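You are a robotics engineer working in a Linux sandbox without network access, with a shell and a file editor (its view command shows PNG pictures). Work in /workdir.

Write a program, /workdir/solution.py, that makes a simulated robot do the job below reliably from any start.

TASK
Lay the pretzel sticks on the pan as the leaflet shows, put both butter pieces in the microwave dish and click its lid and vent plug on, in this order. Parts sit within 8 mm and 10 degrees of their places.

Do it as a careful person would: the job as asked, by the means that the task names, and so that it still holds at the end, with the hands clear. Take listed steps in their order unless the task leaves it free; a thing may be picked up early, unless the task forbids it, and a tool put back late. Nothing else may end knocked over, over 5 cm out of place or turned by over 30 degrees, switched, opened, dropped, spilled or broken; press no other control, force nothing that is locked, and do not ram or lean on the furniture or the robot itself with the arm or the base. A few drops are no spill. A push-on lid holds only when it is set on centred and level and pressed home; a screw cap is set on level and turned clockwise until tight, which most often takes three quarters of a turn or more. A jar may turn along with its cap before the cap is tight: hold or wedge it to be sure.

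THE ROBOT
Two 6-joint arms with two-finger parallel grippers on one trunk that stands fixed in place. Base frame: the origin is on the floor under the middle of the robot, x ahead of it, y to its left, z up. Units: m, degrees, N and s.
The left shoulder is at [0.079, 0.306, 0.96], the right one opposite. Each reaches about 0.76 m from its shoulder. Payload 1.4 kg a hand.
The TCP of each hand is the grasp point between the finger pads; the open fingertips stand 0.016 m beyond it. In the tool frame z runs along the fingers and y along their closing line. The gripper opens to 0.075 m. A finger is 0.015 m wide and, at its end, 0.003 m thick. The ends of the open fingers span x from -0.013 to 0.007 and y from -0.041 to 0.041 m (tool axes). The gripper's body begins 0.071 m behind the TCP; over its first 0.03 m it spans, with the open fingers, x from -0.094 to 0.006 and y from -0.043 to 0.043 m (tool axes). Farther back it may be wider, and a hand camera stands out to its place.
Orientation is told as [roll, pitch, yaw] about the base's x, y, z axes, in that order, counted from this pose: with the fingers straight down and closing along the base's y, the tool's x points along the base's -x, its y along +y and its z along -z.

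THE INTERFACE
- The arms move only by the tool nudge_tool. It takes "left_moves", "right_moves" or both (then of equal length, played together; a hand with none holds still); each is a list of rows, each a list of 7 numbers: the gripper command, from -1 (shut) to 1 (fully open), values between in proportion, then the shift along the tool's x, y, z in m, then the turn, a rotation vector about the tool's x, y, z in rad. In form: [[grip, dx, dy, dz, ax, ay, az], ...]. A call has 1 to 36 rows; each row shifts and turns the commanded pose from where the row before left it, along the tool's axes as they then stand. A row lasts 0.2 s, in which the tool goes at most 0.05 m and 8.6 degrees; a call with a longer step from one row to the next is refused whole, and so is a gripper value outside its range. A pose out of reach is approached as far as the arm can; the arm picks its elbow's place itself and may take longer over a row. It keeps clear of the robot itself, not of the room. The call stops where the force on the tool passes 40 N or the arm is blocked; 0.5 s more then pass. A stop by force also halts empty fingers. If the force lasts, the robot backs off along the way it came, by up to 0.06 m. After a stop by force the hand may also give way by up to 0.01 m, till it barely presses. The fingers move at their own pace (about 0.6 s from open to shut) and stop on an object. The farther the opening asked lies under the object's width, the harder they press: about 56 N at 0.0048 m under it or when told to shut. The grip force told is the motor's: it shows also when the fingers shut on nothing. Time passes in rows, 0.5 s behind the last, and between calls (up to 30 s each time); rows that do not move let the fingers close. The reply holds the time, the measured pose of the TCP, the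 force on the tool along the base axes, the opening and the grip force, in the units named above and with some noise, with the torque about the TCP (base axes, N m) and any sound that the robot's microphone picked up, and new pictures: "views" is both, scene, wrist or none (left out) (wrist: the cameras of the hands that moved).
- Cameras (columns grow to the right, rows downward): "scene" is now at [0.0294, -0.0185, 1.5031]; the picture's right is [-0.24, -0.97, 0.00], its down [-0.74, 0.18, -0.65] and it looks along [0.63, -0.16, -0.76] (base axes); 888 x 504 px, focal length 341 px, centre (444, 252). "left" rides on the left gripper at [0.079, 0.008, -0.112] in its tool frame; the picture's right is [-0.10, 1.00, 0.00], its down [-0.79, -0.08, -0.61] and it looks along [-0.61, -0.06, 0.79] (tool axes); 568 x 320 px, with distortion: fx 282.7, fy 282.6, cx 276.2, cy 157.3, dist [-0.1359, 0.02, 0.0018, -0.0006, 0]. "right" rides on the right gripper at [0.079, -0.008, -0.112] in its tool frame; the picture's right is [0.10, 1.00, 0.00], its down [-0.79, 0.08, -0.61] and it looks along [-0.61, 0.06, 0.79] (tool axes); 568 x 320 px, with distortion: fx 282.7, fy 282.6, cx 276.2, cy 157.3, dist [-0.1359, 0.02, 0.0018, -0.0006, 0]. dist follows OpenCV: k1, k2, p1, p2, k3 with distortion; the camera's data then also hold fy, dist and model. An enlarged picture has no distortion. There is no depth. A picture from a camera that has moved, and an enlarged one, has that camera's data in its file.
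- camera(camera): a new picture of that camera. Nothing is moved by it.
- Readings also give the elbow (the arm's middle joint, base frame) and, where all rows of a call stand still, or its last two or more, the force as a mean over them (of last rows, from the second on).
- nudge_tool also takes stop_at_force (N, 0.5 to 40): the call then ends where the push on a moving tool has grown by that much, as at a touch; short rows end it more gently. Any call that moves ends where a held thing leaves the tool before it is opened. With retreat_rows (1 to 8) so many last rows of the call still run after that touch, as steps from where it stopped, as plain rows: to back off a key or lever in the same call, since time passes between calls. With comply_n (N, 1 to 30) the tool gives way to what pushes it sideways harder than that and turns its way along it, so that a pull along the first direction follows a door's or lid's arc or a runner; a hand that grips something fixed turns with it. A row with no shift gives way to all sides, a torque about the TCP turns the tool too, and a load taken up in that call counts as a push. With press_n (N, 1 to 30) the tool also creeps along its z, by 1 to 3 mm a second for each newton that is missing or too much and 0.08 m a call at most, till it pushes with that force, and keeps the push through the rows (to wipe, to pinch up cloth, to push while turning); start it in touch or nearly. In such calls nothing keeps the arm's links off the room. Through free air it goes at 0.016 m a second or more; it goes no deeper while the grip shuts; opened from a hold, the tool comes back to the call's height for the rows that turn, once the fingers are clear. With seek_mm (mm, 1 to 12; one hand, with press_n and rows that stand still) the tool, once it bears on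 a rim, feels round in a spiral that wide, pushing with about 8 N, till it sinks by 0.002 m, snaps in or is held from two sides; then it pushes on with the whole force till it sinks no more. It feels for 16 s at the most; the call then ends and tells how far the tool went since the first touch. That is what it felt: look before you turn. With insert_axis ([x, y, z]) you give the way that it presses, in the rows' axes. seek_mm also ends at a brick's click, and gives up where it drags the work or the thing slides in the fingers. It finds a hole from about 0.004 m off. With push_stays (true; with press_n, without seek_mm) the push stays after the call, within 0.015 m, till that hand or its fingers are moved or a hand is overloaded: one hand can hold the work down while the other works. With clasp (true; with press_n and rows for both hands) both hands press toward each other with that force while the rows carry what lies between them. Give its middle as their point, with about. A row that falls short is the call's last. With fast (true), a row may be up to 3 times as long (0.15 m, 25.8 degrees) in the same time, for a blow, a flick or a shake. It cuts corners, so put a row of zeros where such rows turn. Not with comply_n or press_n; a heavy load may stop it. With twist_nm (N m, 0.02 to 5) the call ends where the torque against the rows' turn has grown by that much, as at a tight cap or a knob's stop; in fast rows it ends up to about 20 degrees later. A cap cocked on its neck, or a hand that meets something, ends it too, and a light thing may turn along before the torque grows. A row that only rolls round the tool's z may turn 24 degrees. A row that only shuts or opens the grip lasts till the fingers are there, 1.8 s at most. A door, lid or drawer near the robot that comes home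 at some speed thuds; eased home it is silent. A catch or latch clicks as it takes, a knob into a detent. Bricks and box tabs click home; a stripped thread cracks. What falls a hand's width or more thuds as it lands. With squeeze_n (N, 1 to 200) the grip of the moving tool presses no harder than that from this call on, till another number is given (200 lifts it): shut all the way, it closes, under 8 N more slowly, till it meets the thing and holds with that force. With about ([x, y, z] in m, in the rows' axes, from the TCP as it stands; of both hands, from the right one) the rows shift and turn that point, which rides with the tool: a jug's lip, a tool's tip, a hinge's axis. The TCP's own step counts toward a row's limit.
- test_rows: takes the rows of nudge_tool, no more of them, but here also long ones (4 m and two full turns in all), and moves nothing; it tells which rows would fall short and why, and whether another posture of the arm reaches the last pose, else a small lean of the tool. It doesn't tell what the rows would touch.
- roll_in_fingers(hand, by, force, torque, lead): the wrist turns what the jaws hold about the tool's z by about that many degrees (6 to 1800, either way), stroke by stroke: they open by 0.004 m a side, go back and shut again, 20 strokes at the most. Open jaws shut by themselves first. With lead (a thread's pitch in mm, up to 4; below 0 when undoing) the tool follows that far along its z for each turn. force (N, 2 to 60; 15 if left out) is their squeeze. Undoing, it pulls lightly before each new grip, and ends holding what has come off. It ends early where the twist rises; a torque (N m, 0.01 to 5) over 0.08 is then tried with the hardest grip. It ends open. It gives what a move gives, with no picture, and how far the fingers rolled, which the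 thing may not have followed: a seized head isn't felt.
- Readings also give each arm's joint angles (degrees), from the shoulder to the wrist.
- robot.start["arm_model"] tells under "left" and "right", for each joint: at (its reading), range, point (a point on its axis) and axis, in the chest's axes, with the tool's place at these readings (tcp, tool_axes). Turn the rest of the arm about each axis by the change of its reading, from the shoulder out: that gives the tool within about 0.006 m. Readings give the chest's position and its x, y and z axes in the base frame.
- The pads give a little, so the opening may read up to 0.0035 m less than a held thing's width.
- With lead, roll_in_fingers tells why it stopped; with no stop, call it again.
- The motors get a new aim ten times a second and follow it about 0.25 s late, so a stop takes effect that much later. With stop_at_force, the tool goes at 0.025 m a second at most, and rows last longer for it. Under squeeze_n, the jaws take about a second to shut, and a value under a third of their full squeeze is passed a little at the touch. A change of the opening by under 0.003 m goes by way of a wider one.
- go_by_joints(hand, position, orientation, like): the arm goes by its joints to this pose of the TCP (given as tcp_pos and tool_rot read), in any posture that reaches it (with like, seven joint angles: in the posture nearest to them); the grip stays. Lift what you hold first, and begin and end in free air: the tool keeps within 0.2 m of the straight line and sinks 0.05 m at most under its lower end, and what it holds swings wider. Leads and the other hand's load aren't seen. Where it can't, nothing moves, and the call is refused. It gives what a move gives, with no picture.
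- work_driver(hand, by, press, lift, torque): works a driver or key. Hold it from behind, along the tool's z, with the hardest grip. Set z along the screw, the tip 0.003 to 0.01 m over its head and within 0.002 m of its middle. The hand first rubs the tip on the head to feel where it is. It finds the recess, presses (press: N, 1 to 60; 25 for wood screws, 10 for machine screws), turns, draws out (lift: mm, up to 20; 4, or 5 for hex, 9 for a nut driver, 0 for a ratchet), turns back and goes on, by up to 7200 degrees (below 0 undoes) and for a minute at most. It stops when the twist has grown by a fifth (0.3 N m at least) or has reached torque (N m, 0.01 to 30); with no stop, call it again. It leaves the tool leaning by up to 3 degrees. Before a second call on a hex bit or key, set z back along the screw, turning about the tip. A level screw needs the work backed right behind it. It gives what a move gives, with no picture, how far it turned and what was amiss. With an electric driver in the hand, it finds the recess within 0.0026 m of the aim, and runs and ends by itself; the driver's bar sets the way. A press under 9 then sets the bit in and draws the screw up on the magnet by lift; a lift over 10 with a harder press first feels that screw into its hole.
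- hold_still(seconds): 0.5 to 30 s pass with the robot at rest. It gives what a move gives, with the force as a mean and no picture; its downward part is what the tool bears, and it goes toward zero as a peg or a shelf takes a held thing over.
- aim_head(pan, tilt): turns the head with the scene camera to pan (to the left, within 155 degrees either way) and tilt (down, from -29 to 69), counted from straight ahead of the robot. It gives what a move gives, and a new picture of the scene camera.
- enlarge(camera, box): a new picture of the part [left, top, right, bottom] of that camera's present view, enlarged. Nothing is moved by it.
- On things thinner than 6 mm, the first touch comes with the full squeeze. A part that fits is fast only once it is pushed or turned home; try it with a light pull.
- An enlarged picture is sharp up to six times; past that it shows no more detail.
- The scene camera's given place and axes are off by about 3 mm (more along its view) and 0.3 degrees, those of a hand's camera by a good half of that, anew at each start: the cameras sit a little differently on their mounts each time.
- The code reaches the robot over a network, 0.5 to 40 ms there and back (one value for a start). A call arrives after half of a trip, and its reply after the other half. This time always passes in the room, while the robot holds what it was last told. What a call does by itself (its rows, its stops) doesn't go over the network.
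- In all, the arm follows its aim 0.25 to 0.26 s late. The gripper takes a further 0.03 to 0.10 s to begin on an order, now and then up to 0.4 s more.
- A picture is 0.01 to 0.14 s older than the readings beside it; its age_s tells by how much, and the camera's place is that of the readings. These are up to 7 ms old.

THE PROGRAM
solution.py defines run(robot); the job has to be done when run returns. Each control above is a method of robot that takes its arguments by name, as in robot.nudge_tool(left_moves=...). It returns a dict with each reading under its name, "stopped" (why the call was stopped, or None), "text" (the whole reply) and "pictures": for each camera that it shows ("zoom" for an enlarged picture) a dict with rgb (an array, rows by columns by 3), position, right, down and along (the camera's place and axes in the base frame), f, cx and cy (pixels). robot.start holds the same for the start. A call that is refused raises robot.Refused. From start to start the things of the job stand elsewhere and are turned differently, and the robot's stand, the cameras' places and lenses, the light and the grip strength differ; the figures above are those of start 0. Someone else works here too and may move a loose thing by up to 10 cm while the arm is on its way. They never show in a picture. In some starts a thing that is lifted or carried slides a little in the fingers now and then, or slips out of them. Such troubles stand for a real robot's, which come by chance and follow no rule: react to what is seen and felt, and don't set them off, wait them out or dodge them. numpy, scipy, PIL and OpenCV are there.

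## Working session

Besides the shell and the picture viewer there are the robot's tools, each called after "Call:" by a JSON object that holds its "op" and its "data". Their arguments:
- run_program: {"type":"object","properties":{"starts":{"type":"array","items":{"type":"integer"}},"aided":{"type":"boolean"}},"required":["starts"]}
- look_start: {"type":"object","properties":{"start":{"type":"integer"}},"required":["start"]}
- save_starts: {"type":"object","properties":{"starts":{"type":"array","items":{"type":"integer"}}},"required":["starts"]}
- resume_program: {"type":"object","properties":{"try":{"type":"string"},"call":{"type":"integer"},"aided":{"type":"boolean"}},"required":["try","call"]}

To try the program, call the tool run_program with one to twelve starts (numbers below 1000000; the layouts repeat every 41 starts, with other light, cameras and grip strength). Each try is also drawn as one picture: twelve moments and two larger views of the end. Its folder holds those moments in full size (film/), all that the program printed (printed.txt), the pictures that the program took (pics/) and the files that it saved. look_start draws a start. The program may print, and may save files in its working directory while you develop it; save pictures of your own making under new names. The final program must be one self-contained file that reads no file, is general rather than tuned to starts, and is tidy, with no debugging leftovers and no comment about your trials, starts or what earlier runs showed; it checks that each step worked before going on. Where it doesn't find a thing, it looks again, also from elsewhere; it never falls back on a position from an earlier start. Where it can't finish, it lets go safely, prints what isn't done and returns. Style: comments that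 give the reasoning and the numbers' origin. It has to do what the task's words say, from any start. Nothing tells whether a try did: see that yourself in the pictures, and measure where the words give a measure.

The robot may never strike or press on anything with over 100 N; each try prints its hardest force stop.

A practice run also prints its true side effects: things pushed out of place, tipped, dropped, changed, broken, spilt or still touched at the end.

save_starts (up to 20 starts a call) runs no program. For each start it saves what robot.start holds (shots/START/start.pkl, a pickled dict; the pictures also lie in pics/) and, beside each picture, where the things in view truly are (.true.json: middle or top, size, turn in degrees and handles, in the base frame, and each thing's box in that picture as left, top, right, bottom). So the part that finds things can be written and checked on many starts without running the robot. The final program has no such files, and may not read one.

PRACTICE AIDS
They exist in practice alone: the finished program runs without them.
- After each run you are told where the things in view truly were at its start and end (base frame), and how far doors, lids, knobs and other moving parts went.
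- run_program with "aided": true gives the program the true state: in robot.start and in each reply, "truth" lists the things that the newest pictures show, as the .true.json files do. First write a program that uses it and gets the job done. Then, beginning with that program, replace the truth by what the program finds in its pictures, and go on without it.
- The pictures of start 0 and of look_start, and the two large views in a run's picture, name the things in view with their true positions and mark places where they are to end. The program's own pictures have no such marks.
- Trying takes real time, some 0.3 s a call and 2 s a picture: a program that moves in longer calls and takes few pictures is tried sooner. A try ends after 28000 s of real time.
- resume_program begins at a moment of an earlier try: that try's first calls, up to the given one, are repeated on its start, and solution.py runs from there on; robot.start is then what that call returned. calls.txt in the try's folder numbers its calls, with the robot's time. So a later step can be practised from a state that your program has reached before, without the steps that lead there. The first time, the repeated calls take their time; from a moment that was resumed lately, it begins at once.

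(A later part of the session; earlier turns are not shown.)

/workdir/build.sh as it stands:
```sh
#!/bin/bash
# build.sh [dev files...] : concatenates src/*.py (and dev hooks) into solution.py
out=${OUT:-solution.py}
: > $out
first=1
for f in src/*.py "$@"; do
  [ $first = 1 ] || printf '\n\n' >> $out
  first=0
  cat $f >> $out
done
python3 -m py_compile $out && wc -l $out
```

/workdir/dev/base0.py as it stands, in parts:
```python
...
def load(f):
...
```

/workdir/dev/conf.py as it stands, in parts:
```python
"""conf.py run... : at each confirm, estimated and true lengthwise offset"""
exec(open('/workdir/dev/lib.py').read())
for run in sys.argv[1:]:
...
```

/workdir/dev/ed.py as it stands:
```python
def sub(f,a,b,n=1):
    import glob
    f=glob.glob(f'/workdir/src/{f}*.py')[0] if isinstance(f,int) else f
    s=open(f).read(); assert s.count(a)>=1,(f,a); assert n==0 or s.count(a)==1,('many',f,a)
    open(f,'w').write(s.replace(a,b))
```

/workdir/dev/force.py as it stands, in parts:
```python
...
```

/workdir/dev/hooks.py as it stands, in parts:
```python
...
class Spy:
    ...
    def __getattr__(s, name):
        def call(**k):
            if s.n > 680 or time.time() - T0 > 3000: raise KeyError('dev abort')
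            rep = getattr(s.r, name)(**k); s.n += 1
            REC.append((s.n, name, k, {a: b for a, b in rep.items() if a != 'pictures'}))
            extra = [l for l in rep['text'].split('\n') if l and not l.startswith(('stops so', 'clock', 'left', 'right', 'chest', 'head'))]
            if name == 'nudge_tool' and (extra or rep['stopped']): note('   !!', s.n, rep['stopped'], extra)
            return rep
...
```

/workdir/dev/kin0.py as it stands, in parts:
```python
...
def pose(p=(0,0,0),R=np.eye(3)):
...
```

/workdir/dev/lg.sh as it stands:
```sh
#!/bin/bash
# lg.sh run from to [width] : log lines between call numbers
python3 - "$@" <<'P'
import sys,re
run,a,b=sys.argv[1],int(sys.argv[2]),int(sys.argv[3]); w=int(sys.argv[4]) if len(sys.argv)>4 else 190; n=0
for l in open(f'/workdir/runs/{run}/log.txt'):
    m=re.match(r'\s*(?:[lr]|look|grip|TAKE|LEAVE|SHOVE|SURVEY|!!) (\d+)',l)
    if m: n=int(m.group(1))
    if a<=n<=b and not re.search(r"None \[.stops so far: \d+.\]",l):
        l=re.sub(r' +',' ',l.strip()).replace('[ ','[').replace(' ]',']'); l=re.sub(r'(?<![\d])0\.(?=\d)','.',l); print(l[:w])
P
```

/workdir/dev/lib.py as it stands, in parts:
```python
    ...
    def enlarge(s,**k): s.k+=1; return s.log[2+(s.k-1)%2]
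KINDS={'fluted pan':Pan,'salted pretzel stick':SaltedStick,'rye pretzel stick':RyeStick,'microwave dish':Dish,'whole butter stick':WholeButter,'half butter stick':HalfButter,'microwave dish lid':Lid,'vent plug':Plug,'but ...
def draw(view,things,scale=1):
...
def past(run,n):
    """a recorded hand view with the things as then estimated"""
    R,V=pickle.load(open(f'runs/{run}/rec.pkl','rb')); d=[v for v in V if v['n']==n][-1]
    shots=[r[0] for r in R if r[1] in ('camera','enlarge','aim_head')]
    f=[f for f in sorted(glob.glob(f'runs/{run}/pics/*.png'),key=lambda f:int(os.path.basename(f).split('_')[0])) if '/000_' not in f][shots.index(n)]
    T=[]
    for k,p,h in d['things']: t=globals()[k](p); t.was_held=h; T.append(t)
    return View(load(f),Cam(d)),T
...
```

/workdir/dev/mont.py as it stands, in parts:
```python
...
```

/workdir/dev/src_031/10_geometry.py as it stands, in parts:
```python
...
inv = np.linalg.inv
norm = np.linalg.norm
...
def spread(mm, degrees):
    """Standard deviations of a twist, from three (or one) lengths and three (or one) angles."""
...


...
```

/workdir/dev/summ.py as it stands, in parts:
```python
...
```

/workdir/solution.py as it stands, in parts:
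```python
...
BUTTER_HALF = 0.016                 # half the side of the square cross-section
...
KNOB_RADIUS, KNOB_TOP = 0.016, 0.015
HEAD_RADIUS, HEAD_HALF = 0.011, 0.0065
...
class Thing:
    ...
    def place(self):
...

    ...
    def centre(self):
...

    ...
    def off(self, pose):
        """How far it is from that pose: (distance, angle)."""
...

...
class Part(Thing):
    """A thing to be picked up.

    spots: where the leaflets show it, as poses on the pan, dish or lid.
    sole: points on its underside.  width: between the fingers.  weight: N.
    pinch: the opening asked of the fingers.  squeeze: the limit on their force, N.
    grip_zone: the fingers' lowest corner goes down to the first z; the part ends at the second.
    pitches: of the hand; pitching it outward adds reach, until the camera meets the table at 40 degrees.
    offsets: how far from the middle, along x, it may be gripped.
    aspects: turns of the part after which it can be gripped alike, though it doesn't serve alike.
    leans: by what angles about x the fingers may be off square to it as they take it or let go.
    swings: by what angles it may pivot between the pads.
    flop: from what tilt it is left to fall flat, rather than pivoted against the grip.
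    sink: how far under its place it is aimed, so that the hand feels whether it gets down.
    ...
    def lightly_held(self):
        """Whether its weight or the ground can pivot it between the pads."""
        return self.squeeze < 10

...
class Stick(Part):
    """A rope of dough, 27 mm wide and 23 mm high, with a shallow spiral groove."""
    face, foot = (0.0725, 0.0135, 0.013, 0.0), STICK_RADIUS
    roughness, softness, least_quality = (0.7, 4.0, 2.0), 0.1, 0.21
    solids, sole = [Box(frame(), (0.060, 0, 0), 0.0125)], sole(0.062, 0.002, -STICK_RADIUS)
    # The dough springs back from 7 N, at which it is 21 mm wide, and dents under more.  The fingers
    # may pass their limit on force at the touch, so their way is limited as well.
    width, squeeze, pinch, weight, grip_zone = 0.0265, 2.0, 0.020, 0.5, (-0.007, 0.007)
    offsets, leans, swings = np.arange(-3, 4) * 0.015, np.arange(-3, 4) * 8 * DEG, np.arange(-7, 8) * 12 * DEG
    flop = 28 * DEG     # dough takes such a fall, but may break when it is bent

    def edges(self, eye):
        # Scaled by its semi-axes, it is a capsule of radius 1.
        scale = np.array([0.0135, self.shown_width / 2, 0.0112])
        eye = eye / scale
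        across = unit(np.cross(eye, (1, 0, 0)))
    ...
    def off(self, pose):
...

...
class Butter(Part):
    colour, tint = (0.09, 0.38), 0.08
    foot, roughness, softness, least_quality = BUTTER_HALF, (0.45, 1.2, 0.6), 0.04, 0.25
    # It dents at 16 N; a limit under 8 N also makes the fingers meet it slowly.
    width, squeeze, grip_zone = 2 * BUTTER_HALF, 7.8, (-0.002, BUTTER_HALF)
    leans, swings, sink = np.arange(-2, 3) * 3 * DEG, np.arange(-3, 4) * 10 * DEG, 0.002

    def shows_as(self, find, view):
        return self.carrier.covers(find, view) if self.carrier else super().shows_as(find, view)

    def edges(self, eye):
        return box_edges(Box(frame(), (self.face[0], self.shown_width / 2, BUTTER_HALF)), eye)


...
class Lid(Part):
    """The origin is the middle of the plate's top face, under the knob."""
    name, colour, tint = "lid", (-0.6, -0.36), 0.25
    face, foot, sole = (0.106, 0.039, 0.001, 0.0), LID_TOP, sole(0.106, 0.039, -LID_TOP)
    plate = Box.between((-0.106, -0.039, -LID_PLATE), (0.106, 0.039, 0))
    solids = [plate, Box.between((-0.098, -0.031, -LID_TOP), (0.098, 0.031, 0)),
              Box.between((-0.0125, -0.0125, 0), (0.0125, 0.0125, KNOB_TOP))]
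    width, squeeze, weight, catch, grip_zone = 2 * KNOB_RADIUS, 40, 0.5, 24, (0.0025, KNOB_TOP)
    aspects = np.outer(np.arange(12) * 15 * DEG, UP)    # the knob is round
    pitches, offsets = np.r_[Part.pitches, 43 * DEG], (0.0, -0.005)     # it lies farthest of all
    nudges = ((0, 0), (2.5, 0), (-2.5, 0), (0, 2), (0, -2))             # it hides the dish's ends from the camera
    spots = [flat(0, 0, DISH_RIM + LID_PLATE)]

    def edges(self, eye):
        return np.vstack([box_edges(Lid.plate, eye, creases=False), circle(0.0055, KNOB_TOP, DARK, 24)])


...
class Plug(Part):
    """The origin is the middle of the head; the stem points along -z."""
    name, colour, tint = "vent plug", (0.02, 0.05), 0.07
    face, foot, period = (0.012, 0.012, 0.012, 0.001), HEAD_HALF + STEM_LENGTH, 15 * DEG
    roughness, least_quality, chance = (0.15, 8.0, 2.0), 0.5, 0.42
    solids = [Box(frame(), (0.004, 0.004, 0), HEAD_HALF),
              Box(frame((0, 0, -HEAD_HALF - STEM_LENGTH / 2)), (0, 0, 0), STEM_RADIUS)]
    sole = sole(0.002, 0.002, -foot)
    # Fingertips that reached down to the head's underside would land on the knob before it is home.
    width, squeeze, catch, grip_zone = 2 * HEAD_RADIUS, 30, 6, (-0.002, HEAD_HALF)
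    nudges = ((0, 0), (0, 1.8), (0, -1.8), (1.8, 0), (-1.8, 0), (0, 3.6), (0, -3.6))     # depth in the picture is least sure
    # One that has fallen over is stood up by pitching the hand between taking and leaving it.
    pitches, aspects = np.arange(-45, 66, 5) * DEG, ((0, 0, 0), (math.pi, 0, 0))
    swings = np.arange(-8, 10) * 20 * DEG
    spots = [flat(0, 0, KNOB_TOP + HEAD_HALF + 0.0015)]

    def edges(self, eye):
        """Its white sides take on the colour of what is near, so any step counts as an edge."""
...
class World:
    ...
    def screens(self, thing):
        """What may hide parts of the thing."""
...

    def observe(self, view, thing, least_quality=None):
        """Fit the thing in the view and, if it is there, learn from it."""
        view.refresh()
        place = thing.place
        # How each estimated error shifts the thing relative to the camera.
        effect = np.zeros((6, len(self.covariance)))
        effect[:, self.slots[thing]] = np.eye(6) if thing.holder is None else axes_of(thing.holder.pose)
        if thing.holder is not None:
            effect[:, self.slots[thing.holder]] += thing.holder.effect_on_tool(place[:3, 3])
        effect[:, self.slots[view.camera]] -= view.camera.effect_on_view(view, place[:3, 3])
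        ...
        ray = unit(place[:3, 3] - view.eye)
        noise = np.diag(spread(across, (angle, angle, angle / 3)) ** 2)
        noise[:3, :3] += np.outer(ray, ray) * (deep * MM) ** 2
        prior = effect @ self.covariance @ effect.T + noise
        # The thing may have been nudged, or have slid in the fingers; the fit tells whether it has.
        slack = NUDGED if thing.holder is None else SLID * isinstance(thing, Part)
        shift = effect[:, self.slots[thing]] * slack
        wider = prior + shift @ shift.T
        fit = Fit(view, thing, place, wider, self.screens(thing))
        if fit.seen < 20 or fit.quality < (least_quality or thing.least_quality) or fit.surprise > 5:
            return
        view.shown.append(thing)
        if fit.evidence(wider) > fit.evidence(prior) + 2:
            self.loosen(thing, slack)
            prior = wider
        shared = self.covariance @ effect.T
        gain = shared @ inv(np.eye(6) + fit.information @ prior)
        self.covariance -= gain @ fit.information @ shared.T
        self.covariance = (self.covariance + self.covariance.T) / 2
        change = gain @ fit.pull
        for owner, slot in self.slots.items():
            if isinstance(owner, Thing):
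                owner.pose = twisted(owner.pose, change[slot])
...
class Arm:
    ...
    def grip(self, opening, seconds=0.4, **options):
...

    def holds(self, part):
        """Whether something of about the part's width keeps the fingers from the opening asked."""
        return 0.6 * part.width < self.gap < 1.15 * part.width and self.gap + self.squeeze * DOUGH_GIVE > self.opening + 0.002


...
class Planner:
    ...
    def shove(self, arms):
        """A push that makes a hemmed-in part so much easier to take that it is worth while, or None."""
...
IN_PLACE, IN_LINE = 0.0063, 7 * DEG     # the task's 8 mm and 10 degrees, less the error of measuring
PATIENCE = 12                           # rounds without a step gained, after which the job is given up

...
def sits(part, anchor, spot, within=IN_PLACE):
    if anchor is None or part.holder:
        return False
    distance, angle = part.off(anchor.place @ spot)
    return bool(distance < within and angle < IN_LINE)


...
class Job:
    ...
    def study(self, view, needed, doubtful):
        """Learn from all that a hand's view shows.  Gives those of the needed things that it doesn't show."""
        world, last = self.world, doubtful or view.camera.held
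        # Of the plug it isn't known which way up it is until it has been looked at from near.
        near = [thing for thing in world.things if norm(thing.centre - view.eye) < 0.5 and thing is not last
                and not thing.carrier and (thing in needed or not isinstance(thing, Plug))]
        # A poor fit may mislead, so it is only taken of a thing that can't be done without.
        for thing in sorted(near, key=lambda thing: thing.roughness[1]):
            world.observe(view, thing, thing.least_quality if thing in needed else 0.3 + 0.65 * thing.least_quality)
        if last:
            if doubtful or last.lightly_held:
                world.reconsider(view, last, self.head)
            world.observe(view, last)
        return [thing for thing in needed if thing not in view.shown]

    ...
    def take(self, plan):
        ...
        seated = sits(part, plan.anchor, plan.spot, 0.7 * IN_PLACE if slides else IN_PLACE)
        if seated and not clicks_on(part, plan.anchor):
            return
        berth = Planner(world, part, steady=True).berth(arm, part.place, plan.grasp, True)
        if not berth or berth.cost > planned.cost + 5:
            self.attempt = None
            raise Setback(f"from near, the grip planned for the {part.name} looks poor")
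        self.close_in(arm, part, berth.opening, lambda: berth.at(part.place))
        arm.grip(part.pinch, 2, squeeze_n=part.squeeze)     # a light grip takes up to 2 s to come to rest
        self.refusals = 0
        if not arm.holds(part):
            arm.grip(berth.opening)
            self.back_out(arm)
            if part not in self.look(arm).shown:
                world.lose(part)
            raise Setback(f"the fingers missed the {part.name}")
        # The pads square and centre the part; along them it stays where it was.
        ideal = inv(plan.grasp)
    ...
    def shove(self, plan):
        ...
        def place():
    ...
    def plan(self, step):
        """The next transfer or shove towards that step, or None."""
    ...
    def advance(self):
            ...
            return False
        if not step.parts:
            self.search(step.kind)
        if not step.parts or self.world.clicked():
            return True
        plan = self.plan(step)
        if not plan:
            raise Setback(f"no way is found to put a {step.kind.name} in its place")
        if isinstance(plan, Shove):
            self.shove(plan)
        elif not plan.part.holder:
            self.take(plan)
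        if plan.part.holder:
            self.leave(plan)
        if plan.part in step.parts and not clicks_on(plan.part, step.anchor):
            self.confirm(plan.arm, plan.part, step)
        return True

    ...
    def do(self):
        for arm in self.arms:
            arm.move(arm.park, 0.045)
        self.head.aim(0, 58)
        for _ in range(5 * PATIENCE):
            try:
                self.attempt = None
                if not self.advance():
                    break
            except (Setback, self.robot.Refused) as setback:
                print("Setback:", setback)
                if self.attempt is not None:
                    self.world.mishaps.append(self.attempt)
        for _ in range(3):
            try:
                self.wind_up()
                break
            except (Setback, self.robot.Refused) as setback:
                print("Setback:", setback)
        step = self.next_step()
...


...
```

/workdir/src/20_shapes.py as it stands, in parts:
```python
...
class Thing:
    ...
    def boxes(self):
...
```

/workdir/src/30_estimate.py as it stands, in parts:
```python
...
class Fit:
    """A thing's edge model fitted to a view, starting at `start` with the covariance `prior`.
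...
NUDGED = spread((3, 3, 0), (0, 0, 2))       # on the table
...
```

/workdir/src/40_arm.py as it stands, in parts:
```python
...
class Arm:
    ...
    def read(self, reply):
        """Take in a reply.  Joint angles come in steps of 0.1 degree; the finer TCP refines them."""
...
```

View /tmp/m.png

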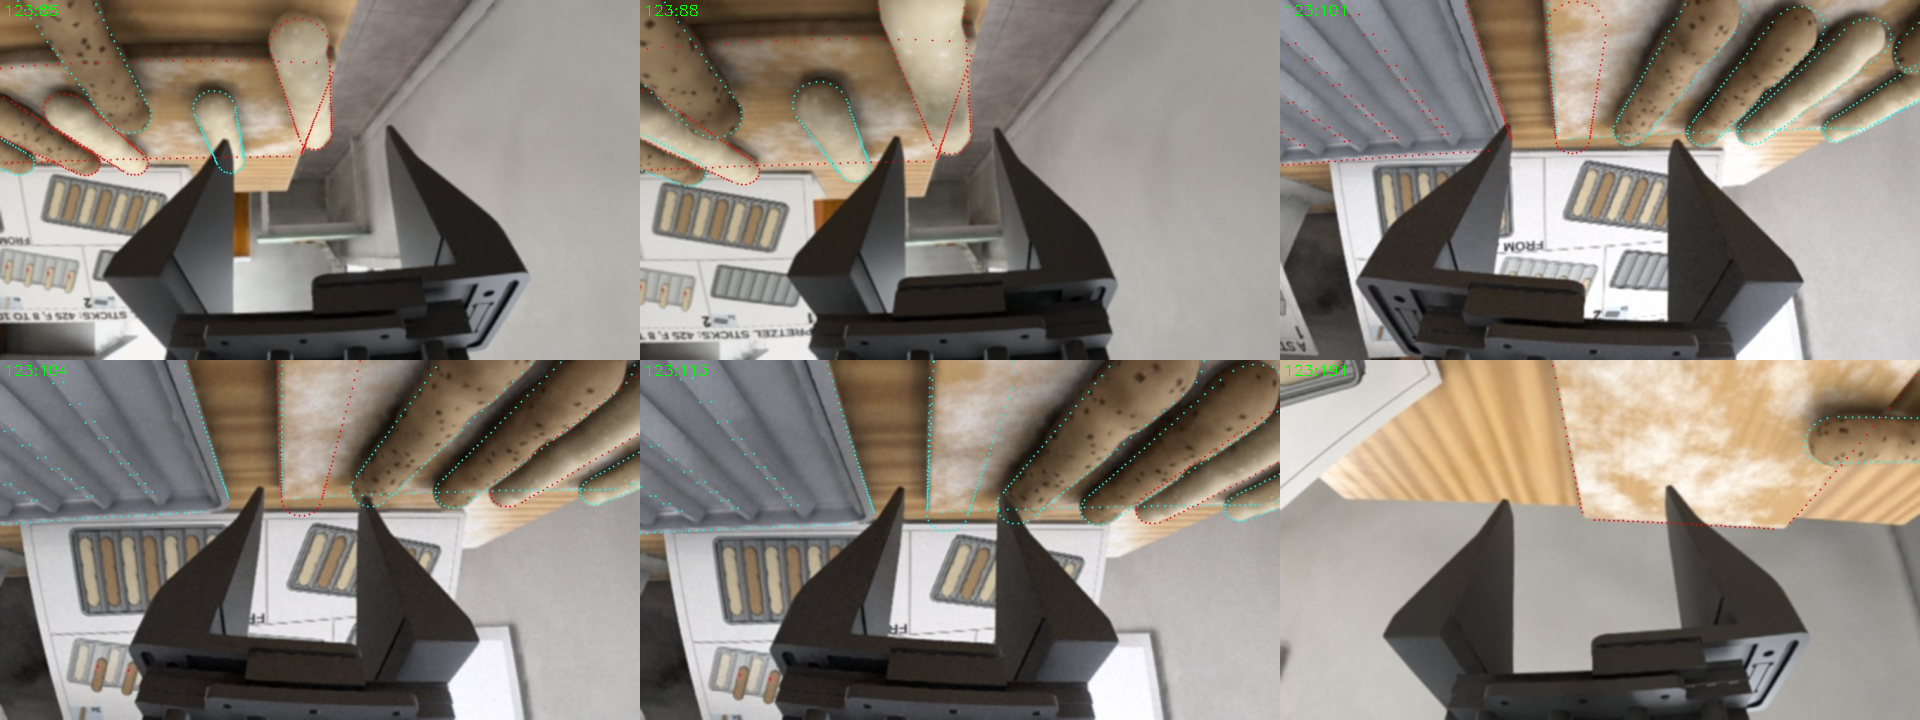

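```bash
cd /workdir && ls runs/034_start118 | grep -v jpg; grep -il "broken" runs/0[23]*/*.txt | head -20; dev/lg.sh 027_start42 132 138 150; python3 - <<'E'
import glob,re
# where in the transfer did held things leave the fingers (not in the grip call)
for f in sorted(glob.glob('runs/0*_start*/log.txt')):
    if f[5:8] not in('029','031','034'): continue
    L=open(f).read().split('\n'); out=[]
    for i,l in enumerate(L):
        if l.startswith('TAKE'): part=l.split()[2]
        m=re.match(r"   grip (\d+) \(0\.0\d*, 2\).* gap ([\d.]+) ([\d.]+)",l)
        if m: g=m
        if l.startswith('SETBACK') and 'left the' in l and not L[i+1].startswith('   grip'):
            out.append('%s+%d(%s)'%(part[:4],int(L[i+1].split()[1])-int(g[1]),g[3]))
    if out: print(f[5:-8],*out)
E
```

```text
calls.txt
film
film.png
log.txt
pics
printed.txt
rec.pkl
solution.py
look 132 d [0. -.4 -.4 -.1 .1 -0.] | DB 41/.59/.38/2.0, SS 68/.31/.31/2.4, RS 35/.24/.24/2.8
l 133 n2 (.597 .367 .784 p15 y88 r-8) miss [1. .1 0. -.1 -0. -0.] F [-6.9 -1.2 .9] gap 44.9
l 134 n4 (.600 .367 .762 p15 y88 r-8) miss [-1.4 1. .2 0. .2 .2] F [-5.5 -.8 -.1] gap 44.9
l 135 n1 (.600 .367 .762 p15 y88 r-8) miss [2.9 .1 .8 -.2 -.7 -0.] F [-1.2 .5 .8] gap 44.9
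l 136 n1 (.600 .367 .762 p15 y88 r-8) miss [.7 0. -.4 -.1 -.2 -0.] F [3.2 .4 -1.] gap 44.9
grip 137 (.021, 2) {'squeeze_n': 1.5} gap 20.3 .0
grip 138 (.0445,) {} gap 44.5 .1
029_start104 salt+1(0.9)
029_start107 vent+88(26.2)
029_start84 rye+1(1.8)
029_start90 salt+8(2.6) salt+1(5.2)
029_start97 rye+8(2.3)
031_start41 salt+11(1.9)
031_start64 salt+1(1.4)
031_start68 salt+3(1.7) salt+12(2.5)
034_start117 salt+3(3.6)
034_start123 salt+3(1.9) salt+1(4.8) salt+12(1.7)
034_start140 rye+1(1.0)
034_start78 rye+3(4.5) whol+1(8.0) lid+3(35.6)
```

```bash
cd /workdir && cat > dev/nudge.py <<'E'
exec(open('/workdir/dev/lib.py').read())
import re
out=[]
for f in sorted(glob.glob('runs/0*_start*/log.txt')):
    if f[5:8] not in ('031','034'): continue
    run=f[5:-8]; ns=[int(l.split()[1]) for l in open(f) if '~Dish' in l]
    if not ns: continue
    R,V=pickle.load(open(f'runs/{run}/rec.pkl','rb')); idx=[v['n'] for v in V]; RR={r[0]:r for r in R}
    for n in ns:
        if n not in idx or idx.index(n)==0: continue
        prev=[t[1] for t in V[idx.index(n)-1]['things'] if t[0]=='Dish']
        if not prev: continue
        view,T=past(run,n); d=[t for t in T if isinstance(t,Dish)][0]
        scr=[b for t in T if isinstance(t,Part) and norm(t.centre-d.centre)<.35 for b in t.boxes()]
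        tight=np.diag(spread(.9,.3)**2); wide=tight+np.diag(NUDGED**2)
        a,b=(Fit(view,d,prev[0],p,scr) for p in (tight,wide))
        mv=(d.pose-prev[0])[:3,3]@d.pose[:3,:3]*1e3
        tr=[(m,np.array(t['centre'])) for m in RR for t in RR[m][3].get('truth',[]) if t['name']=='microwave dish']
        t1=[c for m,c in tr if m<=n][-1]; t0=[c for m,c in tr if m<=max(n-25,tr[0][0])][-1]
        P=inv(b.information+inv(wide)); sx=math.sqrt(d.pose[:3,0]@P[:3,:3]@d.pose[:3,0])*1e3
        print(run[:3],run[9:],n,'H' if any(t.was_held for t in T) else '-','mv %.1f %.1f true %.0f | merit %.0f %.0f q %.2f %.2f sx %.1f'%(mv[0],mv[1],norm(t1-t0)*1e3,a.merit,b.merit,a.quality,b.quality,sx))
E
python3 dev/nudge.py > /tmp/n.txt; wc -l /tmp/n.txt; awk '($6>2.5||$6<-2.5||$9>1)' /tmp/n.txt | head -45; grep -B22 "fingers missed" runs/034_start116/log.txt | grep -E "SURVEY|TAKE|look" | cut -c1-170
```

```text
21 /tmp/n.txt
031 64 253 - mv 2.7 -0.4 true 0 | merit 59 64 q 0.95 0.85 sx 0.4
031 64 298 H mv 0.0 -2.6 true 4 | merit 13 37 q 0.37 0.86 sx 3.1
031 67 298 H mv 0.1 -8.0 true 9 | merit -0 65 q 0.09 0.87 sx 3.1
031 68 367 H mv 0.0 -2.9 true 4 | merit 13 37 q 0.38 0.87 sx 3.1
031 70 355 - mv -3.4 1.4 true 0 | merit 126 124 q 0.95 0.95 sx 1.2
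031 74 289 H mv -0.0 -1.3 true 3 | merit 34 36 q 0.81 0.86 sx 3.1
034 121 298 H mv 0.0 -2.8 true 4 | merit 28 102 q 0.36 0.93 sx 3.1
034 137 249 - mv -11.2 0.3 true 0 | merit 86 106 q 0.13 0.88 sx 1.1
034 137 307 H mv 9.8 -0.7 true 1 | merit 45 50 q 0.24 0.96 sx 0.3
034 137 310 H mv 3.6 0.1 true 0 | merit 63 72 q 0.97 0.86 sx 0.3
034 137 410 H mv 4.0 0.4 true 0 | merit 66 84 q 0.96 0.86 sx 0.2
034 137 424 - mv -3.9 -0.1 true 0 | merit 102 105 q 0.93 0.94 sx 0.4
034 155 323 H mv 0.0 -2.8 true 4 | merit 11 35 q 0.33 0.83 sx 3.1
   look 113 d [ 0.7 -0.   0.4  0.1 -0.1 -0.1] | Pan 229/0.82/0.9, Lid 81/0.87/0.5, Dish 55/0.88/0.1, HB 31/0.54/1.1, SS 76/0.45/1.2, SS 45/0.66/1.0, xRS 76/0.25/1.2, xRS 
SURVEY 117 15 
TAKE 117 salted stick (0.566 0.405 0.750 y-1 t0) left cost 11.0 grasp (-0.006 0.000 0.008 p40 y0 r0) to pan (0.041 0.000 0.015 y90 t0) t=825
   look 121 d [ 1.8 -2.4 -0.1 -0.4 -0.1 -0.1] | DB 52/0.82/4.2, RS 54/0.49/1.6, xRS 76/0.43/3.5, xSS 76/0.20/6.2, DB 53/0.83/1.6, RS 54/0.47/1.9, xRS 76/0.43/3.4, SS 76/0
   look 124 d [ 0.2 -0.4  0.  -0.   0.  -0. ] | SS 66/0.28/1.6, RS 33/0.58/3.0, RS 63/0.55/2.1 
   look 132 d [-0.2  0.1 -0.3  0.   0.   0. ] | xSS 67/0.28/0.8, RS 32/0.59/3.1, RS 62/0.55/1.8 
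```

```bash
cd /workdir && cp -r src dev/src_034 && grep -n "squeeze" src/*.py dev/force.py | cut -c1-150 && for f in runs/03[14]_start*/log.txt; do awk '/^LEAVE/{b=($0~/butter stick dish/)} /left at/&&b{gsub(/\]/,"");printf "%s ",$NF}' $f; done; echo; cat > /tmp/e.py <<'E'
exec(open('dev/ed.py').read())
sub(20,'''    pinch: the opening asked of the fingers.  squeeze: the limit on their force, N.''','''    pinch: the opening asked of the fingers.  squeezes: the limits on their force, N, one after the other.''')
sub(20,"return self.squeeze < 10","return max(self.squeezes) < 10")
sub(20,'''    # The dough springs back from 7 N, at which it is 21 mm wide, and dents under more.  The fingers
    # may pass their limit on force at the touch, so their way is limited as well.
    width, squeeze, pinch, weight, grip_zone = 0.0265, 2.0, 0.020, 0.5, (-0.007, 0.007)''','''    # The dough springs back from 7 N, at which it is 21 mm wide, and dents under more.  The fingers may
    # pass their limit on force at the touch, so they meet it gently, and their way is limited as well.
    width, squeezes, pinch, weight, grip_zone = 0.0265, (2, 4), 0.0218, 0.5, (-0.007, 0.007)''')
sub(20,"width, squeeze, grip_zone = 2 * BUTTER_HALF, 7.8,","width, squeezes, grip_zone = 2 * BUTTER_HALF, (7.8,),")
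sub(20,"width, squeeze, weight, catch, grip_zone = 2 * KNOB_RADIUS, 40,","width, squeezes, weight, catch, grip_zone = 2 * KNOB_RADIUS, (40,),")
sub(20,"width, squeeze, catch, grip_zone = 2 * HEAD_RADIUS, 30,","width, squeezes, catch, grip_zone = 2 * HEAD_RADIUS, (30,),")
sub(40,"> self.opening + 0.002","> self.opening + 0.0015")
sub(70,'''        arm.grip(part.pinch, 2, squeeze_n=part.squeeze)     # a light grip takes up to 2 s to come to rest
''','''        for squeeze in part.squeezes:
            arm.grip(part.pinch, 2, squeeze_n=squeeze)      # a light grip takes up to 2 s to come to rest
''')
sub(30,'''    def observe(self, view, thing, least_quality=None):
        """Fit the thing in the view and, if it is there, learn from it."""''','''    def observe(self, view, thing, least_quality=None, needed=True):
        """Fit the thing in the view and, if it is there, learn from it."""''')
sub(30,'''        fit = Fit(view, thing, place, wider, self.screens(thing))
''','''        fit = Fit(view, thing, place, wider, self.screens(thing))
        # Any bright line near by passes for the rim of the clear dish, so it is not lightly taken to have shifted.
        if isinstance(thing, Dish):
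            unmoved = Fit(view, thing, place, prior, self.screens(thing))
            if not needed or unmoved.quality >= fit.quality:
                fit, wider = unmoved, prior
''')
sub(70,'''            world.observe(view, thing, thing.least_quality if thing in needed else 0.3 + 0.65 * thing.least_quality)''',
'''            world.observe(view, thing, None if thing in needed else 0.3 + 0.65 * thing.least_quality, thing in needed)''')
sub(70,'''    distance, angle = part.off(anchor.place @ spot)
    return bool(distance < within and angle < IN_LINE)''','''    place = anchor.place @ spot
    distance, angle = part.off(place)
    # With one end on the divider, butter lies 4.5 mm high and keeps the lid from closing.
    perched = isinstance(part, Butter) and part.centre[2] > place[2, 3] + 0.003
    return bool(distance < within and angle < IN_LINE and not perched)''')
sub(70,'''        if isinstance(plan, Shove):
            self.shove(plan)''','''        if plan.part.carrier:
            plan.part.pose, plan.part.carrier = plan.part.place, None
        if isinstance(plan, Shove):
            self.shove(plan)''')
sub(70,"PATIENCE = 12   ","PATIENCE = 10   ")
sub(70,"range(5 * PATIENCE)","range(4 * PATIENCE)")
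sub('dev/hooks.py',"T0 > 3000","T0 > 3500")
E
python3 /tmp/e.py && ./build.sh dev/hooks.py && python3 -m pyflakes solution.py 2>&1 | head -5; for f in runs/03[14]_start*/log.txt; do printf "%s:%s " ${f:5:-8} $(grep -c "^SURVEY" $f); done
```

```text
src/20_shapes.py:7:DOUGH_GIVE = 0.00074                # by how much a stick narrows under a squeeze of 1 N
src/20_shapes.py:191:    pinch: the opening asked of the fingers.  squeeze: the limit on their force, N.
src/20_shapes.py:210:        return self.squeeze < 10
src/20_shapes.py:245:    width, squeeze, pinch, weight, grip_zone = 0.0265, 2.0, 0.020, 0.5, (-0.007, 0.007)
src/20_shapes.py:283:    width, squeeze, grip_zone = 2 * BUTTER_HALF, 7.8, (-0.002, BUTTER_HALF)
src/20_shapes.py:314:    width, squeeze, weight, catch, grip_zone = 2 * KNOB_RADIUS, 40, 0.5, 24, (0.0025, KNOB_TOP)
src/20_shapes.py:339:    width, squeeze, catch, grip_zone = 2 * HEAD_RADIUS, 30, 6, (-0.002, HEAD_HALF)
src/40_arm.py:140:        self.reply, self.gap, self.squeeze = reply, reply[self.name + "_finger_gap"], reply[self.name + "_gripper_force"]
src/40_arm.py:306:        return 0.6 * part.width < self.gap < 1.15 * part.width and self.gap + self.squeeze * DOUGH_GIVE > self.opening + 0.002
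src/70_job.py:172:        arm.grip(part.pinch, 2, squeeze_n=part.squeeze)     # a light grip takes up to 2 s to come to rest
-0.3 -0.3 -0.7 -0.4 -0.3 0.1 -0.3 0.1 -0.1 -0.5 -0.5 -0.8 -0.3 -0.6 -0.3 -0.8 -0.3 -0.1 0.1 -1. 0.1 -0.1 -0.2 -0.2 0.1 0.2 -0.2 -0.3 0.1 -0.1 -0.7 -0. 4.9 0.3 4.7 -0.5 -0.6 -0.2 0. -0.5 -0.2 -0.3 -0.2 
2480 solution.py
python3.13: No module named pyflakes
031_start107:18 031_start41:16 031_start57:14 031_start61:13 031_start62:15 031_start64:14 031_start65:14 031_start67:13 031_start68:17 031_start70:17 031_start72:13 031_start74:14 034_start116:18 034_start117:21 034_start118:16 034_start120:14 034_start121:14 034_start123:22 034_start137:20 034_start140:16 034_start148:21 034_start153:21 034_start155:16 034_start78:19 
```

```bash
cd /workdir && dev/lg.sh 034_start78 135 184 130 | grep -vE "^berth" | awk 'NR<=22'; for s in 116 117 118 120 121 140 153 155; do echo "$s: $(grep -E '^SETBACK' runs/034_start$s/log.txt | sed -e 's/SETBACK the//' -e 's/stopped in row [0-9]* (.* hand): the//' -e 's/; the comm.*//' | cut -c1-45 | tr '\n' ';')"; done
```

```text
look 135 d [.1 -0. -0. 0. -0. -0.] | DB 31/.93/.4, xRS 76/.35/3.3, SS 33/.45/1.8 | held [-8.2 -.5 13.2 .5 25.9 .4]
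LEAVE 135 salted stick pan (.123 .000 .015 y90 t0) pivot -15
l 136 n29 (.457 .055 .830 p46 y3 r0) miss [-1.4 2.1 .1 .1 .2 .3] F [1.1 .7 .2] gap 20.4
SOUND salted stick (-.010 -.000 .024 y-179 t134) -> (-.010 -.000 .022 y-178 t145)
look 137 d [-.8 -.2 -.6 .1 .2 -.1] | Pan 97/.62/2.3, DB 22/.81/.7, xRS 21/.27/.7, SS 37/.33/.3 | held [.5 -.1 -1.3 .8 -10.4 1.]
l 138 n12 (.460 .055 .816 p36 y4 r0) miss [1.9 -3.2 6. -.2 -1.3 -0.] F [-2.7 1.6 .5] gap 20.4
l 139 n6 (.460 .055 .772 p36 y4 r0) miss [.3 -1.6 2. -.5 -.4 -.2] F [-.7 -.6 .9] gap 20.4
look 140 d [-.9 -.5 -.2 -.1 .1 -.1] | Pan 100/.72/1.5, DB 39/.85/3.1, xRS 20/.13/1.8, ~SS 45/.60/8.1 | held [7.4 .3 .7 .3 -2.5 .7]
l 141 n10 (.462 .055 .770 p43 y4 r-0) miss [1.4 1.8 -.5 -.1 .5 .6] F [1.9 -.9 .2] gap 20.1
l 142 n2 (.462 .055 .770 p43 y4 r-0) miss [1. .8 -.2 -.1 -.1 .3] F [3.5 -1.9 -2.4] gap 20.4
l 143 n1 (.462 .055 .770 p43 y4 r-0) miss [-.4 -.6 -.1 0. .1 -.2] F [2.7 -1.3 -2.6] gap 20.1
l 144 n4 (.462 .055 .757 p43 y4 r-0) miss [2.5 -1.5 4. -.4 -.8 0.] F [-1.5 .6 5.] gap 20.1 {'push': 0}
l 145 n2 (.462 .055 .757 p43 y4 r-0) miss [2.5 -1.6 4.1 -.3 -.7 0.] F [-2.6 1.3 3.8] gap 20.4 {'push': 0}
l 146 n2 (.462 .055 .757 p43 y4 r-0) miss [2.4 -1.6 4.1 -.3 -.6 0.] F [-2. 1. 4.2] gap 20.1 {'push': 0}
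l 147 n2 (.462 .055 .775 p43 y4 r-0) miss [-1.2 .8 -2.4 .5 .5 -.1] F [-1.2 2.5 -2.5] gap 20.1
look 148 d [-.8 -.2 -.6 .1 .1 -.1] | Pan 106/.68/1.5, DB 38/.60/1.1, SS 46/.52/3.3 | held [8.8 .5 .2 -0. .3 .6]
l 149 n5 (.461 .055 .769 p46 y3 r-0) miss [-.9 1.4 -2.3 -.2 .5 -.2] F [.2 -.2 1.] gap 20.4
l 150 n1 (.461 .055 .769 p46 y3 r-0) miss [-1.6 2.1 -1.3 .4 .3 0.] F [-.9 .6 -2.4] gap 20.4
l 151 n1 (.461 .055 .769 p46 y3 r-0) miss [.8 -.1 .3 -.2 -.2 .1] F [-1.4 2.5 .7] gap 20.4
l 152 n4 (.461 .055 .756 p46 y3 r-0) miss [2. -1. 3.8 -.1 -.8 .2] F [-1.8 1.6 3.7] gap 20.4 {'push': 0}
l 153 n2 (.461 .055 .756 p46 y3 r-0) miss [2.2 -.7 3.9 -.1 -.7 .2] F [-2.3 1.2 3.2] gap 20.1 {'push': 0}
l 154 n2 (.461 .055 .756 p46 y3 r-0) miss [2.4 -.9 4. -.1 -.7 .2] F [-2.6 1.7 3.4] gap 20.1 {'push': 0}
116:  fingers missed the salted stick;
117:  pan was moved while the arms were being cali; fingers didn't get down beside the salted st; right arm  held thing left the tool;
118:  left arm  held thing left the tool; dish is not where it was expected;
120: 
121: 
140:  right arm  held thing left the tool;
153:  left arm  held thing left the tool; right arm can't reach that far; dish is not where it was expected;
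155:  pan was moved while the arms were being cali;
```

Call:
{"op": "run_program", "data": {"starts": [126,127,129,132,134,135,136,141,151,160,164,178], "aided": true}}

```text
start 126: the program ran to its end; ended at 852 s after 317 calls; force stops 0; side effects: salted stick broken; picture: runs/035_start126/film.png
truly, at the start (base frame, m): fluted pan middle [0.414, -0.098, 0.734], turned -85.0 degrees; salted pretzel stick middle [0.41, 0.389, 0.751], turned 0.0 degrees; rye pretzel stick middle [0.411, 0.201, 0.751], turned -1.0 degrees; salted pretzel stick middle [0.414, 0.342, 0.751], turned -1.0 degrees; rye pretzel stick middle [0.405, 0.295, 0.751], turned 1.0 degrees; salted pretzel stick middle [0.288, 0.11, 0.746], turned 169.0 degrees; rye pretzel stick middle [0.268, 0.25, 0.737], turned -108.0 degrees; salted pretzel stick middle [0.413, 0.248, 0.751], turned 0.0 degrees; microwave dish middle [0.382, -0.398, 0.748], turned -84.0 degrees; whole butter stick middle [0.286, -0.452, 0.747], turned -90.0 degrees; half butter stick middle [0.286, -0.298, 0.747], turned 152.0 degrees; microwave dish lid middle [0.496, -0.405, 0.737], turned -95.0 degrees; vent plug middle [0.28, -0.065, 0.736], turned -91.0 degrees; plug rest middle [0.277, -0.21, 0.731], turned -90.0 degrees; butter board middle [0.285, -0.407, 0.728], turned -90.0 degrees; dough board middle [0.41, 0.248, 0.732], turned -90.0 degrees
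truly, at the end (base frame, m): fluted pan middle [0.414, -0.099, 0.734], turned -85.0 degrees; salted pretzel stick middle [0.418, -0.14, 0.741], turned 5.0 degrees; rye pretzel stick middle [0.411, 0.201, 0.751], turned -1.0 degrees; salted pretzel stick middle [0.413, 0.343, 0.751], turned -2.0 degrees; rye pretzel stick middle [0.405, 0.295, 0.751], turned 1.0 degrees; salted pretzel stick middle [0.424, -0.221, 0.741], turned -175.0 degrees; rye pretzel stick middle [0.268, 0.25, 0.737], turned -108.0 degrees; salted pretzel stick middle [0.41, -0.059, 0.741], turned 5.0 degrees; microwave dish middle [0.382, -0.398, 0.748], turned -84.0 degrees; whole butter stick middle [0.286, -0.452, 0.747], turned -90.0 degrees; half butter stick middle [0.286, -0.298, 0.747], turned 152.0 degrees; microwave dish lid middle [0.496, -0.405, 0.737], turned -95.0 degrees; vent plug middle [0.28, -0.065, 0.736], turned -91.0 degrees; butter board middle [0.285, -0.407, 0.728], turned -90.0 degrees; caddy handle middle [0.292, -0.655, 0.751], turned 0.0 degrees; caddy slat middle [0.347, -0.65, 0.753], turned -90.0 degrees
Setback: the right arm stopped in row 5 (right hand): the held thing left the tool; the commanded pose is now the measured one
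Setback: the left arm stopped in row 4 (left hand): the held thing left the tool; the commanded pose is now the measured one
Setback: the left arm stopped in row 3 (left hand): the held thing left the tool; the commanded pose is now the measured one
Setback: the salted stick is not where it was expected
Setback: the salted stick is not where it was expected
Setback: the fingers missed the salted stick
Setback: the salted stick is not where it was expected
Setback: the fingers missed the salted stick
Setback: the fingers missed the salted stick
Setback: the fingers missed the salted stick
Setback: the fingers missed the salted stick
Setback: the fingers missed the salted stick
Not done: the salted stick, and all that comes after it.

start 127: the program ran to its end; ended at 1006 s after 416 calls; force stops 0; side effects: none; picture: runs/035_start127/film.png
truly, at the start (base frame, m): fluted pan middle [0.439, -0.042, 0.734], turned -90.0 degrees; salted pretzel stick middle [0.437, 0.443, 0.751], turned -5.0 degrees; rye pretzel stick middle [0.425, 0.301, 0.751], turned -152.0 degrees; salted pretzel stick middle [0.437, 0.396, 0.751], turned -6.0 degrees; rye pretzel stick middle [0.275, 0.303, 0.737], turned 87.0 degrees; salted pretzel stick middle [0.413, 0.21, 0.751], turned -4.0 degrees; rye pretzel stick middle [0.418, 0.162, 0.751], turned -5.0 degrees; salted pretzel stick middle [0.248, 0.125, 0.737], turned -82.0 degrees; microwave dish middle [0.38, -0.347, 0.748], turned -93.0 degrees; whole butter stick middle [0.27, -0.403, 0.747], turned -93.0 degrees; half butter stick middle [0.245, -0.285, 0.747], turned 43.0 degrees; microwave dish lid middle [0.48, -0.369, 0.737], turned -89.0 degrees; vent plug middle [0.267, -0.064, 0.736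], turned 2.0 degrees; dough board middle [0.425, 0.303, 0.732], turned -95.0 degrees; plug rest middle [0.277, -0.16, 0.731], turned -90.0 degrees; butter board middle [0.273, -0.358, 0.728], turned -93.0 degrees
truly, at the end (base frame, m): fluted pan middle [0.439, -0.042, 0.734], turned -90.0 degrees; salted pretzel stick middle [0.438, -0.084, 0.741], turned -1.0 degrees; rye pretzel stick middle [0.439, -0.042, 0.741], turned 180.0 degrees; salted pretzel stick middle [0.44, 0.08, 0.741], turned -1.0 degrees; rye pretzel stick middle [0.439, 0.04, 0.741], turned 180.0 degrees; salted pretzel stick middle [0.438, -0.002, 0.741], turned 0.0 degrees; rye pretzel stick middle [0.438, -0.124, 0.741], turned -1.0 degrees; salted pretzel stick middle [0.439, -0.166, 0.741], turned 179.0 degrees; microwave dish middle [0.368, -0.345, 0.748], turned -90.0 degrees; whole butter stick middle [0.37, -0.309, 0.745], turned 90.0 degrees; half butter stick middle [0.368, -0.412, 0.745], turned 90.0 degrees; microwave dish lid middle [0.368, -0.345, 0.778], turned -90.0 degrees; vent plug middle [0.368, -0.345, 0.793], turned -59.0 degrees; caddy handle middle [0.292, -0.605, 0.751], turned 0.0 degrees; caddy slat middle [0.347, -0.6, 0.753], turned -90.0 degrees; butter board middle [0.273, -0.358, 0.728], turned -93.0 degrees
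Setback: the left arm stopped in row 3 (left hand): the held thing left the tool; the commanded pose is now the measured one
Setback: the left arm stopped in row 3 (left hand): the held thing left the tool; the commanded pose is now the measured one
Setback: the left arm stopped in row 6 (left hand): the held thing left the tool; the commanded pose is now the measured one
Setback: the dish is not where it was expected
All done.

start 129: the program ran to its end; ended at 81 s after 34 calls; force stops 0; side effects: none; picture: runs/035_start129/film.png
truly, at the start (base frame, m): fluted pan middle [0.587, -0.007, 0.734], turned -88.0 degrees; salted pretzel stick middle [0.502, 0.479, 0.751], turned 0.0 degrees; rye pretzel stick middle [0.581, 0.291, 0.751], turned 0.0 degrees; salted pretzel stick middle [0.426, 0.362, 0.737], turned 100.0 degrees; rye pretzel stick middle [0.574, 0.385, 0.751], turned 2.0 degrees; salted pretzel stick middle [0.576, 0.244, 0.751], turned 2.0 degrees; rye pretzel stick middle [0.585, 0.198, 0.751], turned 0.0 degrees; salted pretzel stick middle [0.582, 0.338, 0.751], turned 0.0 degrees; microwave dish middle [0.547, -0.32, 0.748], turned -89.0 degrees; whole butter stick middle [0.442, -0.346, 0.747], turned -123.0 degrees; half butter stick middle [0.413, 0.021, 0.741], turned -69.0 degrees; microwave dish lid middle [0.645, -0.305, 0.737], turned -90.0 degrees; vent plug middle [0.408, -0.051, 0.736], turned -38.0 degrees; plug rest middle [0.427, -0.11, 0.731], turned -90.0 degrees; butter board middle [0.437, -0.304, 0.728], turned -95.0 degrees; dough board middle [0.579, 0.338, 0.732], turned -90.0 degrees
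truly, at the end (base frame, m): fluted pan middle [0.587, -0.007, 0.734], turned -88.0 degrees; salted pretzel stick middle [0.502, 0.479, 0.751], turned 0.0 degrees; rye pretzel stick middle [0.581, 0.291, 0.751], turned 0.0 degrees; salted pretzel stick middle [0.426, 0.362, 0.737], turned 100.0 degrees; rye pretzel stick middle [0.574, 0.385, 0.751], turned 2.0 degrees; salted pretzel stick middle [0.576, 0.244, 0.751], turned 2.0 degrees; rye pretzel stick middle [0.585, 0.198, 0.751], turned 0.0 degrees; salted pretzel stick middle [0.582, 0.338, 0.751], turned 0.0 degrees; microwave dish middle [0.547, -0.32, 0.748], turned -89.0 degrees; whole butter stick middle [0.442, -0.346, 0.747], turned -123.0 degrees; half butter stick middle [0.413, 0.021, 0.741], turned -69.0 degrees; microwave dish lid middle [0.645, -0.305, 0.737], turned -90.0 degrees; vent plug middle [0.408, -0.051, 0.736], turned -38.0 degrees; caddy handle middle [0.442, -0.555, 0.751], turned 0.0 degrees; caddy slat middle [0.497, -0.55, 0.753], turned -90.0 degrees; butter board middle [0.437, -0.304, 0.728], turned -95.0 degrees
CRASH

start 132: the program ran to its end; ended at 912 s after 374 calls; force stops 0; side effects: rye stick broken; picture: runs/035_start132/film.png
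truly, at the start (base frame, m): fluted pan middle [0.464, -0.067, 0.734], turned 90.0 degrees; salted pretzel stick middle [0.471, 0.412, 0.751], turned 0.0 degrees; rye pretzel stick middle [0.33, 0.288, 0.737], turned 88.0 degrees; salted pretzel stick middle [0.475, 0.365, 0.751], turned -1.0 degrees; rye pretzel stick middle [0.466, 0.318, 0.751], turned 1.0 degrees; salted pretzel stick middle [0.468, 0.2, 0.751], turned -13.0 degrees; rye pretzel stick middle [0.366, 0.133, 0.748], turned -2.0 degrees; salted pretzel stick middle [0.474, 0.271, 0.751], turned -1.0 degrees; microwave dish middle [0.444, -0.344, 0.748], turned -93.0 degrees; whole butter stick middle [0.324, -0.401, 0.747], turned -99.0 degrees; half butter stick middle [0.32, -0.073, 0.741], turned 87.0 degrees; microwave dish lid middle [0.545, -0.355, 0.737], turned -90.0 degrees; vent plug middle [0.322, 0.011, 0.736], turned -27.0 degrees; plug rest middle [0.327, -0.16, 0.731], turned -90.0 degrees; butter board middle [0.332, -0.356, 0.728], turned -99.0 degrees; dough board middle [0.471, 0.271, 0.732], turned -90.0 degrees
truly, at the end (base frame, m): fluted pan middle [0.464, -0.067, 0.734], turned 90.0 degrees; salted pretzel stick middle [0.463, -0.108, 0.741], turned 0.0 degrees; rye pretzel stick middle [0.463, -0.066, 0.741], turned 0.0 degrees; salted pretzel stick middle [0.464, 0.056, 0.741], turned 0.0 degrees; rye pretzel stick middle [0.466, 0.321, 0.751], turned 2.0 degrees; salted pretzel stick middle [0.463, -0.191, 0.741], turned 0.0 degrees; rye pretzel stick middle [0.463, -0.148, 0.741], turned 0.0 degrees; salted pretzel stick middle [0.462, -0.026, 0.741], turned 0.0 degrees; microwave dish middle [0.444, -0.344, 0.748], turned -93.0 degrees; whole butter stick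 middle [0.324, -0.401, 0.747], turned -99.0 degrees; half butter stick middle [0.32, -0.073, 0.741], turned 87.0 degrees; microwave dish lid middle [0.545, -0.355, 0.737], turned -90.0 degrees; vent plug middle [0.322, 0.011, 0.736], turned -27.0 degrees; caddy handle middle [0.342, -0.605, 0.751], turned 0.0 degrees; caddy slat middle [0.397, -0.6, 0.753], turned -90.0 degrees; butter board middle [0.332, -0.356, 0.728], turned -99.0 degrees
Setback: the fingers didn't get down beside the salted stick
Setback: the left arm stopped in row 4 (left hand): the held thing left the tool; the commanded pose is now the measured one
Setback: the fingers missed the rye stick
Setback: the fingers missed the rye stick
Setback: the fingers missed the rye stick
Setback: the fingers missed the rye stick
Setback: the fingers missed the rye stick
Setback: the fingers missed the rye stick
Not done: the rye stick, and all that comes after it.

start 134: the program ran to its end; ended at 888 s after 326 calls; force stops 0; side effects: salted stick broken; picture: runs/035_start134/film.png
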